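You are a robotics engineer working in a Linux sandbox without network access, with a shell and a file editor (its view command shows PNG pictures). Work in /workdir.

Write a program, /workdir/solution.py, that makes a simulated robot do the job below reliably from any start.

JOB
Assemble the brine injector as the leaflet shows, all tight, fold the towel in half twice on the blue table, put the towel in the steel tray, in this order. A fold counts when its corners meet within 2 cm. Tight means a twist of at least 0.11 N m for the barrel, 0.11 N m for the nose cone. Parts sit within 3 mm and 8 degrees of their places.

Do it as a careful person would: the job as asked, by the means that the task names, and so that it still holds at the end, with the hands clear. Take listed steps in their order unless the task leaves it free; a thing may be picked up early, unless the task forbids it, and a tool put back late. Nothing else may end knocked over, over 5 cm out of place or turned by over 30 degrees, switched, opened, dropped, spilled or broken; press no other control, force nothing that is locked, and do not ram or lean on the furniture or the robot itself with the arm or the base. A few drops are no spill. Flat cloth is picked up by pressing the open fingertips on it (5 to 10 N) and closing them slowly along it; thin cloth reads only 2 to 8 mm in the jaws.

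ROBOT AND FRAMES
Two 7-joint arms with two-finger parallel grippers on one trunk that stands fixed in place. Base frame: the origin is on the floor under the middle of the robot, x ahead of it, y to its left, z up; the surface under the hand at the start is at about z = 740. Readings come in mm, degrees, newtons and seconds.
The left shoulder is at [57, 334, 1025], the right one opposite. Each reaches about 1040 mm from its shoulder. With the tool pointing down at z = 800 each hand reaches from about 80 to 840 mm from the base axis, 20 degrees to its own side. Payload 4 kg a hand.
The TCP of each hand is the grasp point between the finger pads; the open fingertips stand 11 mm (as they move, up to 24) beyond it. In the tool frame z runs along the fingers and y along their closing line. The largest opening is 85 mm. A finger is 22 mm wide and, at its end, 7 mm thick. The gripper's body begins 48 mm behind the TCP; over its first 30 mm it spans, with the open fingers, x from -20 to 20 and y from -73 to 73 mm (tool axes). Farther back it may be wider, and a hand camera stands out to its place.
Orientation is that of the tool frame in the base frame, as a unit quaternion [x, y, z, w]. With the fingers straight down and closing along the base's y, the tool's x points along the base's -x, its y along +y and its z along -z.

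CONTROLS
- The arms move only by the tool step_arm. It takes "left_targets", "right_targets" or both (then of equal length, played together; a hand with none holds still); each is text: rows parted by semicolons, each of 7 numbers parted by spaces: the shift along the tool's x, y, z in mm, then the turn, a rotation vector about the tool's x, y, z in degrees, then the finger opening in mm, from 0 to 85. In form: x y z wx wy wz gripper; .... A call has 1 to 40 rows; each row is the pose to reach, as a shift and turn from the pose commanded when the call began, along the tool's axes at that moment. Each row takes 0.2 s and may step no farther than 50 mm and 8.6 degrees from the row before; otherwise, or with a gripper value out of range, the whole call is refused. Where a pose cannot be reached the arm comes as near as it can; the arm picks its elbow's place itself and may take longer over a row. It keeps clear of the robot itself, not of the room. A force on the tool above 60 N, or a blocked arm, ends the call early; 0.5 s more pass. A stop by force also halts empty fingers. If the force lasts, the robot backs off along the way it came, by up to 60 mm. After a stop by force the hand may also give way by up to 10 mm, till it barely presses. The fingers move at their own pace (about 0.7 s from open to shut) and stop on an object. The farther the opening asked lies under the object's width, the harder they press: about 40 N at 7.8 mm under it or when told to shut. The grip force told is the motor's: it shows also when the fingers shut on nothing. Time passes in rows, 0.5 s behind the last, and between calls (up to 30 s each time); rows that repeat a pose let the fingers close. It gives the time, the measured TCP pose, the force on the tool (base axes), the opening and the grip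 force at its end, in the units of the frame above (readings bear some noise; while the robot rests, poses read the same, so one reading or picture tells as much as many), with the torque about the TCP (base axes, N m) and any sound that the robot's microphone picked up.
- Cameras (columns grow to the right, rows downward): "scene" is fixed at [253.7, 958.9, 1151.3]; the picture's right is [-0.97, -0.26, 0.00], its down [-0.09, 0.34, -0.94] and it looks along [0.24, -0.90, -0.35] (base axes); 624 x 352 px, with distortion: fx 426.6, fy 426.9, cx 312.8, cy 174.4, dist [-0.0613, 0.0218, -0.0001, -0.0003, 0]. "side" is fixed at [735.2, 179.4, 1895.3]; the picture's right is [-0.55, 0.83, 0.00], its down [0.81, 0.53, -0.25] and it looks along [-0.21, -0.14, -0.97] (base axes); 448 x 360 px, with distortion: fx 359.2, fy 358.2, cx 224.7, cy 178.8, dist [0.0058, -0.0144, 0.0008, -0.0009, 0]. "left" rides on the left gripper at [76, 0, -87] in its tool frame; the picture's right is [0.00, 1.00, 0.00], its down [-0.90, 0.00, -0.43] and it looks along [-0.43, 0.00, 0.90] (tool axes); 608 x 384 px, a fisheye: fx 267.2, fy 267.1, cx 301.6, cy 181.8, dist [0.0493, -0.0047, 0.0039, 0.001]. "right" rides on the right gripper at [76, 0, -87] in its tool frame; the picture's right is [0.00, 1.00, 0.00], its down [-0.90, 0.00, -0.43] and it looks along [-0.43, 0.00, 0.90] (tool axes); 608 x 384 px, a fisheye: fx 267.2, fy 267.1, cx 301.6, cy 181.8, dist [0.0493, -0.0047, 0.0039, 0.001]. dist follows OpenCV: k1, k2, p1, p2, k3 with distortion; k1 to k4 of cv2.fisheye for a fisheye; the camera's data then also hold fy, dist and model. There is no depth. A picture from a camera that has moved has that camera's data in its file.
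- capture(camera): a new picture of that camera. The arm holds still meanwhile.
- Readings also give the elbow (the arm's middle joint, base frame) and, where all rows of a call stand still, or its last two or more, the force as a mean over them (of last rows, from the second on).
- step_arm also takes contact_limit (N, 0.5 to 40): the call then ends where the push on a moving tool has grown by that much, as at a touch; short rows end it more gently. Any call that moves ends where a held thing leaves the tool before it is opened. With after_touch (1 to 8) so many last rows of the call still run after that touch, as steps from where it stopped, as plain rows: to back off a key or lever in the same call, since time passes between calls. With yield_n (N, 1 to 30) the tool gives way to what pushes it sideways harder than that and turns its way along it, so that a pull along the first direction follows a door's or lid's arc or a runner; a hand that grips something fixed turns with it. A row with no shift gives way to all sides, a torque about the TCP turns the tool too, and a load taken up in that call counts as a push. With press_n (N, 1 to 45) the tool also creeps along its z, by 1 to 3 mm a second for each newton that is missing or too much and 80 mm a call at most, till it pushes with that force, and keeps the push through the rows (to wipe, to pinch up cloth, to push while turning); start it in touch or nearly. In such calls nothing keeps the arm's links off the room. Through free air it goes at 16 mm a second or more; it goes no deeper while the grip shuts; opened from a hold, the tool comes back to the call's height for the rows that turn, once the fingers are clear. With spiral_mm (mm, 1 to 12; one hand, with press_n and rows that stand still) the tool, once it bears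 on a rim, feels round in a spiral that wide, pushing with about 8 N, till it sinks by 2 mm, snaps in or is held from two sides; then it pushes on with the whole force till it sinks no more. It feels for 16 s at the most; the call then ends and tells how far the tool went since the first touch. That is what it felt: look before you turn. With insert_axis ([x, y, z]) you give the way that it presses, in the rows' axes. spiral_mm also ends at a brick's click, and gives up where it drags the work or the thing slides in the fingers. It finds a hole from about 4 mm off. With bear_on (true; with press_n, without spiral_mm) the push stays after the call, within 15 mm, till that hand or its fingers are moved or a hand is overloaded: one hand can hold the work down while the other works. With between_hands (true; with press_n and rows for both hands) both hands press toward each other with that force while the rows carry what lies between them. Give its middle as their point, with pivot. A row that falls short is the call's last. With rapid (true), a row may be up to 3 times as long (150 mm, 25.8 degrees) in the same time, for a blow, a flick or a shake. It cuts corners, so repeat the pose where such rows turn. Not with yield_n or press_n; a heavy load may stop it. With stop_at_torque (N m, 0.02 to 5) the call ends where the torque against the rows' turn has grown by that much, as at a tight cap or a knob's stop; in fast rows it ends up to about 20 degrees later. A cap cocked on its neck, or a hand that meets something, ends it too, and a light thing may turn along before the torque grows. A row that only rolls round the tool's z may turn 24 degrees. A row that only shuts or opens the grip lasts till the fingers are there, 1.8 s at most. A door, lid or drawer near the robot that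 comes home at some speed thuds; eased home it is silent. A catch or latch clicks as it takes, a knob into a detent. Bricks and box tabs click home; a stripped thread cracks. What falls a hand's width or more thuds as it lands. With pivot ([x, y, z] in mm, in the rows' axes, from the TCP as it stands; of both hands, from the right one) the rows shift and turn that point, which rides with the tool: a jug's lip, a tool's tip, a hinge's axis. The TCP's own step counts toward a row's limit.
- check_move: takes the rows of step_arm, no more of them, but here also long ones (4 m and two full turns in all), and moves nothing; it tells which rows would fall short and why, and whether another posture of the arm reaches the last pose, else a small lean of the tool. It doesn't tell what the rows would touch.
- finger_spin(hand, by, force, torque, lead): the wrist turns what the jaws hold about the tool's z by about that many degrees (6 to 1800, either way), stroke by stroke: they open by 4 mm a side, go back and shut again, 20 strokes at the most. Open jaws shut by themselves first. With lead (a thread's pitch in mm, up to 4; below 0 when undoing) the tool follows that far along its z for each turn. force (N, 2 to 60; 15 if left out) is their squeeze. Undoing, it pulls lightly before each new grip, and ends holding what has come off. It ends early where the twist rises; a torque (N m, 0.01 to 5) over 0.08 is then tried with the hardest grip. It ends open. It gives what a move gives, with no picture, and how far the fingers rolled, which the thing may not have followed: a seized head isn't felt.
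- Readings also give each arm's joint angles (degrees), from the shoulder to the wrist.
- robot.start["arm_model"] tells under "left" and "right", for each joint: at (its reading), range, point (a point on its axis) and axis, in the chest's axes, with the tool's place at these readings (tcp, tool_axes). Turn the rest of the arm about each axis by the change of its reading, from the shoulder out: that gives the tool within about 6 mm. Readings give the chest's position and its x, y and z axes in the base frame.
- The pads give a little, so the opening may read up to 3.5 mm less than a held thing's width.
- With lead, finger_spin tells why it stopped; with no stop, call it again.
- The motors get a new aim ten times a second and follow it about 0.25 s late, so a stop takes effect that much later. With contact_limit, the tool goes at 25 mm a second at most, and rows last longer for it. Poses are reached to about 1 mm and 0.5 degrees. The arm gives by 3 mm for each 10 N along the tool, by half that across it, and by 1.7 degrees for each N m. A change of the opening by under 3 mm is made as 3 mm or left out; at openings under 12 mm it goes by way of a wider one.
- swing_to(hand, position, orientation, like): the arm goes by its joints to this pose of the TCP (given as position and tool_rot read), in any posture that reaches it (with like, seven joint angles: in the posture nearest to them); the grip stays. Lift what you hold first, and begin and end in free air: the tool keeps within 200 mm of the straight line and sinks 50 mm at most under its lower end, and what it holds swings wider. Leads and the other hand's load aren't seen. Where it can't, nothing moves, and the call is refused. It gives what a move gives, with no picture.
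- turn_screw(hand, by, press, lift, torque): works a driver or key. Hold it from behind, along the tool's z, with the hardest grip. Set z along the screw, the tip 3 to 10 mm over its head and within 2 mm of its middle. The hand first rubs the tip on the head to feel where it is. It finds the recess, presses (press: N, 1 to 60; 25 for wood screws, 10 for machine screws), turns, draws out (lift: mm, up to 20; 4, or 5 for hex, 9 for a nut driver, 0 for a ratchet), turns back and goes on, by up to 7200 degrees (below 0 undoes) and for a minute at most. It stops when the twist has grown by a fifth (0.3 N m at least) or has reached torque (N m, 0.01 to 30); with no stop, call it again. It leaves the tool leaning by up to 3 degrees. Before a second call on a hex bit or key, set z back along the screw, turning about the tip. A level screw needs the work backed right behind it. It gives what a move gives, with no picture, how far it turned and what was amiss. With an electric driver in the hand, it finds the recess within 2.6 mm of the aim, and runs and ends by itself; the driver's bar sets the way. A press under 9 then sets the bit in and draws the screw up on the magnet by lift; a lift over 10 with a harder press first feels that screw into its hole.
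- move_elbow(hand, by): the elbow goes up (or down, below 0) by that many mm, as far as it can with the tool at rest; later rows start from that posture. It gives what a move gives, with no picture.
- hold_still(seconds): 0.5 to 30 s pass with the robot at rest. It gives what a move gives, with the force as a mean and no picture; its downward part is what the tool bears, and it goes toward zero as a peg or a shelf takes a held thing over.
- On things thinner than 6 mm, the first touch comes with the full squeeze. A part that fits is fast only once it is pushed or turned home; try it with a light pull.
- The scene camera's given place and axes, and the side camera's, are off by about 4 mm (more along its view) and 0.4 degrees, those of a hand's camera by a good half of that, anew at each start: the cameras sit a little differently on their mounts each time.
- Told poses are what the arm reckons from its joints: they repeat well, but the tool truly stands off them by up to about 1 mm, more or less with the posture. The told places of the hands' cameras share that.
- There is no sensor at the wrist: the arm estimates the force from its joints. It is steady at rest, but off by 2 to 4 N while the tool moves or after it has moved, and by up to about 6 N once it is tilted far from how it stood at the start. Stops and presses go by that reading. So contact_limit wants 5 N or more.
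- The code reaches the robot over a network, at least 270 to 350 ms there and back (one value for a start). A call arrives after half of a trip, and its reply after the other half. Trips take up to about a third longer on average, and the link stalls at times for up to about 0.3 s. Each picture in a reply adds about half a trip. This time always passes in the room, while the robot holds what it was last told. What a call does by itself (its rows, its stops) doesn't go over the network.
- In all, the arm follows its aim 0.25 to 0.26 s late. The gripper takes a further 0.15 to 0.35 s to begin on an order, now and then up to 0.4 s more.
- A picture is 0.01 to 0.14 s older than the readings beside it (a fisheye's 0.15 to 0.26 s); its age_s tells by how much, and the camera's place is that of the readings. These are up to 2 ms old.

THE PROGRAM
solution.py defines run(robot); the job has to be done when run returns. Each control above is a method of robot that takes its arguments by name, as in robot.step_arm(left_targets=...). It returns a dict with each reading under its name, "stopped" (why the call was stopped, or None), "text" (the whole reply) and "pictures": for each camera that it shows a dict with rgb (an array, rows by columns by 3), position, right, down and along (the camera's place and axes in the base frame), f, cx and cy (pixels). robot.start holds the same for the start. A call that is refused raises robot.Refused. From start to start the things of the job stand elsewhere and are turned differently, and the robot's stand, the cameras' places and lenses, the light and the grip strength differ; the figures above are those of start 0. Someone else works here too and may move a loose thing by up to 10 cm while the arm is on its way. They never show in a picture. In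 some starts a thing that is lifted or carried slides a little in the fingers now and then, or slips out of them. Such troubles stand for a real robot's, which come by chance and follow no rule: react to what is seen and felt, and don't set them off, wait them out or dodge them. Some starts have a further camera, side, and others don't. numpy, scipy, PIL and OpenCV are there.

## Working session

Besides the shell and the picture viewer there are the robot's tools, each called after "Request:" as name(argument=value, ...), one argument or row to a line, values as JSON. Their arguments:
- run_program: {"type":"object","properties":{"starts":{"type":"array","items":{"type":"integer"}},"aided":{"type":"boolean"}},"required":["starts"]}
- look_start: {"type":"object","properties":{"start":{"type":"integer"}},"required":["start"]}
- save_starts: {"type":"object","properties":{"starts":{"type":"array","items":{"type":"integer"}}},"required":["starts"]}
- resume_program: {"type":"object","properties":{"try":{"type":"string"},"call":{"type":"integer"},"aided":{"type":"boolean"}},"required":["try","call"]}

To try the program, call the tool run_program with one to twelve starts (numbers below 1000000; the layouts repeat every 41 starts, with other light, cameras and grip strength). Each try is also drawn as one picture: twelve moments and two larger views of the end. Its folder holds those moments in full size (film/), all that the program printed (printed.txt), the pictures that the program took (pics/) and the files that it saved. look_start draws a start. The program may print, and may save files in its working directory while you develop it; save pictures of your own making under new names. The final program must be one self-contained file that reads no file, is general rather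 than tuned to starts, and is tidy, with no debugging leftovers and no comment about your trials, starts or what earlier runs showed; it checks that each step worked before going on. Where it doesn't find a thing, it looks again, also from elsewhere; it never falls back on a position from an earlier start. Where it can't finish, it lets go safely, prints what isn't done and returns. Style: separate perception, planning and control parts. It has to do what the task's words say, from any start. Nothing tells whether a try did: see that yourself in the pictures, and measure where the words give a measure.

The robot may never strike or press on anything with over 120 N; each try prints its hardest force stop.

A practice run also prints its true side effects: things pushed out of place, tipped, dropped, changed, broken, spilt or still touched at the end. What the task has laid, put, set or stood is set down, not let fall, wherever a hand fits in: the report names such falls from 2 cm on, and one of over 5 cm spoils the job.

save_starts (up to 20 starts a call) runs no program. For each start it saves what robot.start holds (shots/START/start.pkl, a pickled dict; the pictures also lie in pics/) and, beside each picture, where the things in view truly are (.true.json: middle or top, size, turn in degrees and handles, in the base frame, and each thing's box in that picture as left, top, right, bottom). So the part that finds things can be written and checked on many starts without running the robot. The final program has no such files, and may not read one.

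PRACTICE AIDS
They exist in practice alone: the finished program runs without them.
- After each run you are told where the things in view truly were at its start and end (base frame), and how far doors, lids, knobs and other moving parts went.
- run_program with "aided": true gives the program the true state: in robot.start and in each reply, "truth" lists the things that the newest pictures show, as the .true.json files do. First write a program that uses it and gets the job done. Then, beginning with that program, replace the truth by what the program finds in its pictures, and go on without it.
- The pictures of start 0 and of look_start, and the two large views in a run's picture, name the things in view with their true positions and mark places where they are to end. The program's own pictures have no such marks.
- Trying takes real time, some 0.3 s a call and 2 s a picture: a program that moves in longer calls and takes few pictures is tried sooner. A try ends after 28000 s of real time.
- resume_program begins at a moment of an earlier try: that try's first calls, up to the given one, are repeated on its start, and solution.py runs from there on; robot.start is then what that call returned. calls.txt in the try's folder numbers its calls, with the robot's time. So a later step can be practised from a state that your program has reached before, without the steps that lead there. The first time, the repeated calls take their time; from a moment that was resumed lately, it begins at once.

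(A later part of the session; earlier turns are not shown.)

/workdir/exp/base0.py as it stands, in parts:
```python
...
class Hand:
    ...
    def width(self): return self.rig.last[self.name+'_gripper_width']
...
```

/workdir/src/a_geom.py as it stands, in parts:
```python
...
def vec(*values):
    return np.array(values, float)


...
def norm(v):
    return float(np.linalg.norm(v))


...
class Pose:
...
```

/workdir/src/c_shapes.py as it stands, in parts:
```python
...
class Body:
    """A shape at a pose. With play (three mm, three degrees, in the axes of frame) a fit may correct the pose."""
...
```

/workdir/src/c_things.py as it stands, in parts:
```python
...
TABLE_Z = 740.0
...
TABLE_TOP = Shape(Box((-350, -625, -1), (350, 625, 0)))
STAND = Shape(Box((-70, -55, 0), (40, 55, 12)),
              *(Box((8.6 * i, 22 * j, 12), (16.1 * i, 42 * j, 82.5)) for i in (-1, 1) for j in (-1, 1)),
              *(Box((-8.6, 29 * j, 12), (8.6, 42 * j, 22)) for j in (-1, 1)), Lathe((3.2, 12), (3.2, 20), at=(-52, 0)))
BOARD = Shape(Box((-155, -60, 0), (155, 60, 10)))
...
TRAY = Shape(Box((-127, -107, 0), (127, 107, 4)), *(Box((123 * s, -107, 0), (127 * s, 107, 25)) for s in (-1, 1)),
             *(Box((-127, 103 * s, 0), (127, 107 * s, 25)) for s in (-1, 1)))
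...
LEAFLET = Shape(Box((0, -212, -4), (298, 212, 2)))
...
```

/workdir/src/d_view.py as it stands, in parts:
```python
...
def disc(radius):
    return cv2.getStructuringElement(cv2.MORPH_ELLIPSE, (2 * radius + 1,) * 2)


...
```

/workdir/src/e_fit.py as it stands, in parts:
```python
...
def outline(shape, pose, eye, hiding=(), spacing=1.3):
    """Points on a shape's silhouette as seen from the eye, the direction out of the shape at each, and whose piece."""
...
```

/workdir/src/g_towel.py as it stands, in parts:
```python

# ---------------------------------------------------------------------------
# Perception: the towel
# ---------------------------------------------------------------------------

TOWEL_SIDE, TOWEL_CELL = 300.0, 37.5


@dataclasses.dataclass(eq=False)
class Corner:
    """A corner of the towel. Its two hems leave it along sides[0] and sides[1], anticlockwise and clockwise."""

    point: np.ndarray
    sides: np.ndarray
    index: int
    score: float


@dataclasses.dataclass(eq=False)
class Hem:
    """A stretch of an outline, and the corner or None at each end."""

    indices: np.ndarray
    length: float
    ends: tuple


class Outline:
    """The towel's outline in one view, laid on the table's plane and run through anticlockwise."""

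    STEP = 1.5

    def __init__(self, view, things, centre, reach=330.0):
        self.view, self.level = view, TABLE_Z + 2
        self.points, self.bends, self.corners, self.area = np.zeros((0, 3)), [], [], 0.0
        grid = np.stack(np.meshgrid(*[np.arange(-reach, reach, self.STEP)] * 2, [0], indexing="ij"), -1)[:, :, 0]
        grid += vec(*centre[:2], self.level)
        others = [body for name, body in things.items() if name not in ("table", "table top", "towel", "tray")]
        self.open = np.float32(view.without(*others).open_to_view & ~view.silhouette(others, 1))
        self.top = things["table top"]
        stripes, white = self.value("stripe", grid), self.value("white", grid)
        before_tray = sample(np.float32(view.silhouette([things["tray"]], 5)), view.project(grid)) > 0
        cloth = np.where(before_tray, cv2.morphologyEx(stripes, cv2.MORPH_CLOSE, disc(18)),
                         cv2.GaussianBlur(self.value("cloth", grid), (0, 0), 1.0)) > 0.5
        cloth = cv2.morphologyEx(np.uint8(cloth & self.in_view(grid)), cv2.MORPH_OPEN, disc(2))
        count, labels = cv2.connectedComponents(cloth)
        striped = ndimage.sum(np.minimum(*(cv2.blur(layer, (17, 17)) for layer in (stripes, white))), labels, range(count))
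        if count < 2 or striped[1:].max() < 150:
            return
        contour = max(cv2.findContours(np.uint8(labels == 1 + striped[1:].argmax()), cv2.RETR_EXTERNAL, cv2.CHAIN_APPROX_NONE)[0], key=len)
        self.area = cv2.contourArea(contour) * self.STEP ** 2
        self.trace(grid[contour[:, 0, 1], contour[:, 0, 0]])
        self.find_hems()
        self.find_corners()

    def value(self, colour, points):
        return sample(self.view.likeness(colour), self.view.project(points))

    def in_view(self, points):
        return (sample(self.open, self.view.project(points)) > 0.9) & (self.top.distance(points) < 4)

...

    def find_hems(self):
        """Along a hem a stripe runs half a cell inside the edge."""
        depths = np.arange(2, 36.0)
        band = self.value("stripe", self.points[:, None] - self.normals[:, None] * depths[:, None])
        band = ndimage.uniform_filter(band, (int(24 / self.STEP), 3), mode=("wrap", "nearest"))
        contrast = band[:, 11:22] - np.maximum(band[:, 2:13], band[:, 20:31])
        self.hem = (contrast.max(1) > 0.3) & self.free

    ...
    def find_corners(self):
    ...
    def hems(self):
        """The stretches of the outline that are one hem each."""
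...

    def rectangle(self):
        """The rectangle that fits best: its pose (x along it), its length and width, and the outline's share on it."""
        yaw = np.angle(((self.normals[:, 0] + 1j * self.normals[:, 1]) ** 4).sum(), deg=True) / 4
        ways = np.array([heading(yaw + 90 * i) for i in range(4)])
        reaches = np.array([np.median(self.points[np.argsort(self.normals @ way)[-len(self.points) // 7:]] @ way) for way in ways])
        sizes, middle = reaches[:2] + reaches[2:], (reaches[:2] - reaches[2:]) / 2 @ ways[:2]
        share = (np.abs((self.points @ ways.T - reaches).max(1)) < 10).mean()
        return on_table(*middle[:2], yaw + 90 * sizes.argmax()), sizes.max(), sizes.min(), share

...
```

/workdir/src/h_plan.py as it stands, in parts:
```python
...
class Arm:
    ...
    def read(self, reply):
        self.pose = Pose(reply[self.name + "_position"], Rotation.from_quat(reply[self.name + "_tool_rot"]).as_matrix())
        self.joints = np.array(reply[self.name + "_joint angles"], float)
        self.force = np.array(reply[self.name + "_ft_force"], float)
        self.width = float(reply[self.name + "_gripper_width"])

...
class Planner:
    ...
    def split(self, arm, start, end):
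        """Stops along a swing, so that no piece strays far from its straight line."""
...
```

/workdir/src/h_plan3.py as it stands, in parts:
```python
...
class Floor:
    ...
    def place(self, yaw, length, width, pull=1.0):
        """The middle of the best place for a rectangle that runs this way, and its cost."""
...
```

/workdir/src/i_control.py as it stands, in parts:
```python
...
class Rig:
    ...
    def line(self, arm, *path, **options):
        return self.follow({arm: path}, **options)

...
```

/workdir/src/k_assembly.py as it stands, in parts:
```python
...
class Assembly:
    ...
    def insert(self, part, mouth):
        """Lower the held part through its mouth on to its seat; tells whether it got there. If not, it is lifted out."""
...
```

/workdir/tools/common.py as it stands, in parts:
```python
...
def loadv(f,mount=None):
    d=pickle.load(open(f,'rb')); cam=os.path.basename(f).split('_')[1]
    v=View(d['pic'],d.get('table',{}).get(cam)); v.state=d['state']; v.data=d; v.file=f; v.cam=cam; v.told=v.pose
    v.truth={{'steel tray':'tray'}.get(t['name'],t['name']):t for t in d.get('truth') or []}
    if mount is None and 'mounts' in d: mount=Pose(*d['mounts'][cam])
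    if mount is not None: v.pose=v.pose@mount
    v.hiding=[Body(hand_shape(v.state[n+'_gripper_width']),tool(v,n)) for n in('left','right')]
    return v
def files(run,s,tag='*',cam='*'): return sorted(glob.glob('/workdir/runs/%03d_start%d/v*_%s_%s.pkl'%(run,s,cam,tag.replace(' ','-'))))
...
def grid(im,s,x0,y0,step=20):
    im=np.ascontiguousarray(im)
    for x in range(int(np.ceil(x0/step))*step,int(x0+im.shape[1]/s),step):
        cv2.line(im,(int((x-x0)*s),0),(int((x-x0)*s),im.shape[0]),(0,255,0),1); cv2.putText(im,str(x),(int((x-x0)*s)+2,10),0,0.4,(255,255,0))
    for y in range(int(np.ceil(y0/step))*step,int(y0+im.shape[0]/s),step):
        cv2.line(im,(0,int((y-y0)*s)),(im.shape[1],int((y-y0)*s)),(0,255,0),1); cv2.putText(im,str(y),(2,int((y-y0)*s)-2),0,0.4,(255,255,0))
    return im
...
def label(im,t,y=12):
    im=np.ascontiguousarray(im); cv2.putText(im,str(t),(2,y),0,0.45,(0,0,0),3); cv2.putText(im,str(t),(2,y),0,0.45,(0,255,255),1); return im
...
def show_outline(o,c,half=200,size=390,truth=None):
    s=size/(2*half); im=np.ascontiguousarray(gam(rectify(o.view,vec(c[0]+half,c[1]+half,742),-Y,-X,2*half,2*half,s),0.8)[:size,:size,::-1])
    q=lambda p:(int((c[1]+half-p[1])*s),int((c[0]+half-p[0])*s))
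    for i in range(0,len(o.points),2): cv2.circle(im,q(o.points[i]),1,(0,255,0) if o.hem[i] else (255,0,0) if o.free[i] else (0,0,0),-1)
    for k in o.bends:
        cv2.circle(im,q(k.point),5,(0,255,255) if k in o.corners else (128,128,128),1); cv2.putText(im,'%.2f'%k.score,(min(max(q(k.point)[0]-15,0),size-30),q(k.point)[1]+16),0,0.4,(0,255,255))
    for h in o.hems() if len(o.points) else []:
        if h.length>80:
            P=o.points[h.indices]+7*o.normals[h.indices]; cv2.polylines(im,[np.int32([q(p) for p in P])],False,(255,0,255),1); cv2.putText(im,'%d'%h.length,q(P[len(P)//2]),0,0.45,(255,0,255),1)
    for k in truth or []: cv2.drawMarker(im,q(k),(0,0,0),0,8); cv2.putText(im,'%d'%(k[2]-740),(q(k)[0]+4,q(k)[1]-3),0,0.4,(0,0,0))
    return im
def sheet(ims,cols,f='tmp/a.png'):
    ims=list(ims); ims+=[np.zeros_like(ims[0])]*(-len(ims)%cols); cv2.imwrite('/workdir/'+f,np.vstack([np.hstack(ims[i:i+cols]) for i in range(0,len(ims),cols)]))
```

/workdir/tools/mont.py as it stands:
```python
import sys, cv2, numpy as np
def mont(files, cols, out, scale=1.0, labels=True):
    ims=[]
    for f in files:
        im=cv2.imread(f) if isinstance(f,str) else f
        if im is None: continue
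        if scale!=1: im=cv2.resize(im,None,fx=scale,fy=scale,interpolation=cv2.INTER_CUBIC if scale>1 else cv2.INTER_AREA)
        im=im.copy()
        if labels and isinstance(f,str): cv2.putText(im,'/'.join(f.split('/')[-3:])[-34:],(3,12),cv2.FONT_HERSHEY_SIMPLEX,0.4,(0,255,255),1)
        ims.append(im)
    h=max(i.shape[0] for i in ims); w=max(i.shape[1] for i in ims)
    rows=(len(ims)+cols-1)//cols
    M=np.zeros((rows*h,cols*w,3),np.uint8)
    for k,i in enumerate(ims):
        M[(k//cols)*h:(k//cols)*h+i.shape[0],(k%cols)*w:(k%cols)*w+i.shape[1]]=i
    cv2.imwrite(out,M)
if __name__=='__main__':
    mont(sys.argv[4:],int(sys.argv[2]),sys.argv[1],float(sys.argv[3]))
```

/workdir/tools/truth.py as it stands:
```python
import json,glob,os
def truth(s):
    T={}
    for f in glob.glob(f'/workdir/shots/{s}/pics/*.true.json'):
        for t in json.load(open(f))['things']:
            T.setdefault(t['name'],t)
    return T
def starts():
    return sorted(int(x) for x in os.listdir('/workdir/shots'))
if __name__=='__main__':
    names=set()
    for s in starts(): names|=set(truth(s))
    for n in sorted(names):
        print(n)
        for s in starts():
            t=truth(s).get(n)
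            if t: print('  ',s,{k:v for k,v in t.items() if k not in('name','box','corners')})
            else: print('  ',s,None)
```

```bash
cd /workdir && cp -r src tmp/src_ctx6 && python - <<'E'
import re
s=open('src/g_towel.py').read()
head='''

# ---------------------------------------------------------------------------
# Perception: the towel
# ---------------------------------------------------------------------------

TOWEL, STRIPES = vec(350, 290), np.array([9, 8])
CELL = TOWEL / STRIPES


def squares_of(crossings, red_at):
    """The squares of the check, as indices of four crossings anticlockwise."""
    links = {i: [] for i in range(len(crossings))}
    for i, j in spatial.cKDTree(crossings).query_pairs(49):
        if norm(crossings[i] - crossings[j]) > 24 and red_at(np.linspace(crossings[i], crossings[j], 9)[None]).min() > 0.45:
            links[i].append(j)
            links[j].append(i)
    squares = []
    for a, near in links.items():
        for b, d in itertools.permutations(near, 2):
            for c in set(links[b]) & set(links[d]) - {a}:
                p, q, r, s = crossings[[a, b, c, d]]
                if np.cross(q - p, s - p)[2] > 0.8 * norm(q - p) * norm(s - p) and norm(p + r - q - s) < 9:
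                    squares.append((a, b, c, d))
    return squares


def patches_of(squares):
    """Group squares that share sides. Each patch gives its crossings' indices, and its squares, by complex place."""
    beside, patches = {square[:2]: square for square in squares}, []
    while beside:
        a, b = next(iter(beside))
        nodes, cells, sides = {0j: a, 1 + 0j: b}, set(), [(0j, 1 + 0j)]
        for p, q in sides:
            square = beside.pop((nodes[p], nodes[q]), ())
            places = (p, q, q + 1j * (q - p), p + 1j * (q - p))
            if square and all(nodes[place] == i if place in nodes else i not in nodes.values() for place, i in zip(places, square)):
                nodes.update(zip(places, square))
                cells.add(sum(places) / 4)
                for k in range(4):
                    beside.pop((square[k - 1], square[k]), None)
                    sides.append((places[k], places[k - 1]))
        patches.append((nodes, cells))
    return sorted(patches, key=lambda patch: -len(patch[1]))


class Weave:
    """A patch of the towel that lies open. Places count stripes from the patch's first, along the towel's length and width."""

    def __init__(self, outline, crossings, nodes, cells):
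        self.points = crossings[list(nodes.values())]
        places, cells = (np.array([(z.real, z.imag) for z in group]) for group in (nodes, cells))
        self.places, self.cells = places - places.min(0), cells - places.min(0)
        pitches = [np.percentile([norm(crossings[nodes[z + step]] - crossings[i]) for z, i in nodes.items() if z + step in nodes], 65)
                   for step in (1, 1j)]
        if np.argmax(pitches + 99 * (self.places.max(0) >= STRIPES[1])):
            self.places, self.cells = self.places[:, ::-1], self.cells[:, ::-1]
        self.last = self.places.max(0)
        self.hems = np.array([[self.hem_share(outline, axis, end) for end in (0, 1)] for axis in (0, 1)])

    def frame(self, place):
        """Rows: the point at a place, and the steps from there to the next stripes."""
        offsets = self.places - place
        weights = np.exp(-0.5 * (offsets ** 2).sum(1, keepdims=True) / 0.8) + 1e-3
        return np.linalg.lstsq(weights * np.pad(offsets, ((0, 0), (1, 0)), constant_values=1), weights * self.points, rcond=None)[0]

    def hem_share(self, outline, axis, end):
        """Along how much of its whole length the first or last stripe has the cloth's edge half a square beyond it."""
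        frames = np.array([self.frame(place) for place in self.places[self.places[:, axis] == end * self.last[axis]]])
        probes = frames[:, None, 0] + (2 * end - 1) * vec(0.28, 0.72, 1.0)[:, None] * frames[:, None, 1 + axis]
        cloth = outline.value("cloth", probes) > 0.5
        return (cloth[:, 0] & ~cloth[:, 1:].any(1) & outline.in_view(probes)[:, 1]).sum() / STRIPES[1 - axis]

    def strips(self, axis):
        """Each row of squares that runs along an axis, as its place across and its first and last stripe."""
        rows = [self.cells[self.cells[:, 1 - axis] == across, axis] for across in np.arange(0.5, self.last[1 - axis])]
        return [(across + 0.5, row.min() - 0.5, row.max() + 0.5) for across, row in enumerate(rows)]


class Outline:
    """The towel in one view, laid on the table's plane: its edge, run through anticlockwise, and its open patches."""

    STEP = 1.5

    def __init__(self, view, things, centre, reach=330.0):
        self.view, self.level = view, TABLE_Z + 2
        self.points, self.weaves, self.area = np.zeros((0, 3)), [], 0.0
'''
body=s[s.index('        grid = np.stack(np.meshgrid(*[np.arange(-reach'):s.index('    def find_hems(self):')]
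body=body.replace('''        contour = max(cv2.findContours(np.uint8(labels == 1 + striped[1:].argmax()), cv2.RETR_EXTERNAL, cv2.CHAIN_APPROX_NONE)[0], key=len)
''','''        towel = labels == 1 + striped[1:].argmax()
        contour = max(cv2.findContours(np.uint8(towel), cv2.RETR_EXTERNAL, cv2.CHAIN_APPROX_NONE)[0], key=len)
''').replace('''        self.find_hems()
        self.find_corners()
''','''        blurred = cv2.GaussianBlur(stripes, (0, 0), 3.2)
        crossings = grid[ndimage.binary_dilation(towel, disc(3)) & (blurred == ndimage.maximum_filter(blurred, 11)) & (blurred > 0.45)]
        patches = patches_of(squares_of(crossings, functools.partial(self.value, "stripe")))
        self.weaves = [Weave(self, crossings, *patch) for patch in patches[:3]]
''')
tail=s[s.index('    def rectangle(self):'):]
open('src/g_towel.py','w').write(head+body+tail)
c=open('tools/common.py').read()
a=c.index("    for i in range(0,len(o.points),2): cv2.circle(im,q(o.points[i]),1,(0,255,0) if o.hem"); b=c.index("    for k in truth or []")
c=c[:a]+'''    for i in range(0,len(o.points),3): cv2.circle(im,q(o.points[i]),1,(255,0,0) if o.free[i] else (0,0,0),-1)
    for w,col in zip(o.weaves,((0,200,0),(255,0,255),(0,200,255))):
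        for p in w.points: cv2.circle(im,q(p),3,col,-1)
    if o.weaves:
        w=o.weaves[0]; f=w.frame(vec(0,0)); cv2.line(im,q(f[0]),q(f[0]+2*f[1]),(0,0,0),2); cv2.circle(im,q(f[0]),5,(0,0,0),2)
        label(im,'%dx%d c%d h%s'%(*w.last+1,len(w.cells),' '.join('%.1f'%h for h in w.hems.ravel())),size-6)
'''+c[b:]
open('tools/common.py','w').write(c)
E
sed -i 's/TOWEL_SIDE = .*//' src/h_plan3.py; sed -i 's/^FULL_SPAN = .*/FULL_SPAN = 0/' src/h_plan3.py
cat > tmp/tv.py <<'E'
import sys; sys.path.insert(0,'tools')
from common import *
run=int(sys.argv[1]); ims=[]; size=int(os.environ.get('S',260)); cols=int(os.environ.get('C',6))
for a in sys.argv[2:]:
    s,_,n=a.partition(':'); s=int(s); row=[]
    fs=files(run,s,'inspect*'); fs=[fs[int(i)] for i in n.split(',')] if n else fs[:2*cols]
    for f in fs:
        v=loadv(f)
        if 'towel' not in v.truth: continue
        t=v.truth['towel']; c=vec(*t['centre'][:2],740)
        shapes={'table top':TABLE_TOP,'stand':STAND,'board':BOARD,'tray':TRAY,'leaflet':LEAFLET}
        th={k:Body(shapes[k],Pose(*p)) for k,p in v.data['things'].items() if k in shapes}
        t0=time.time(); o=Outline(v,th,c)
        row.append(label(show_outline(o,c,225,size,t['own_corners']),'%d %s f%s'%(s,os.path.basename(f)[:4],f[-5])))
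    ims+=row+([] if n else [np.zeros_like(row[0])]*(-len(row)%cols))
sheet(ims,cols); print(time.time()-t0)
E
rm -f tmp/a.png; python tmp/tv.py 10 2:0,1,2,4 5:0,1,2,3,7,8 7:1,3,6,7 12:0,1,3,7 16:0,1,3,4,6 19:2
```

```text
0.19381380081176758
```

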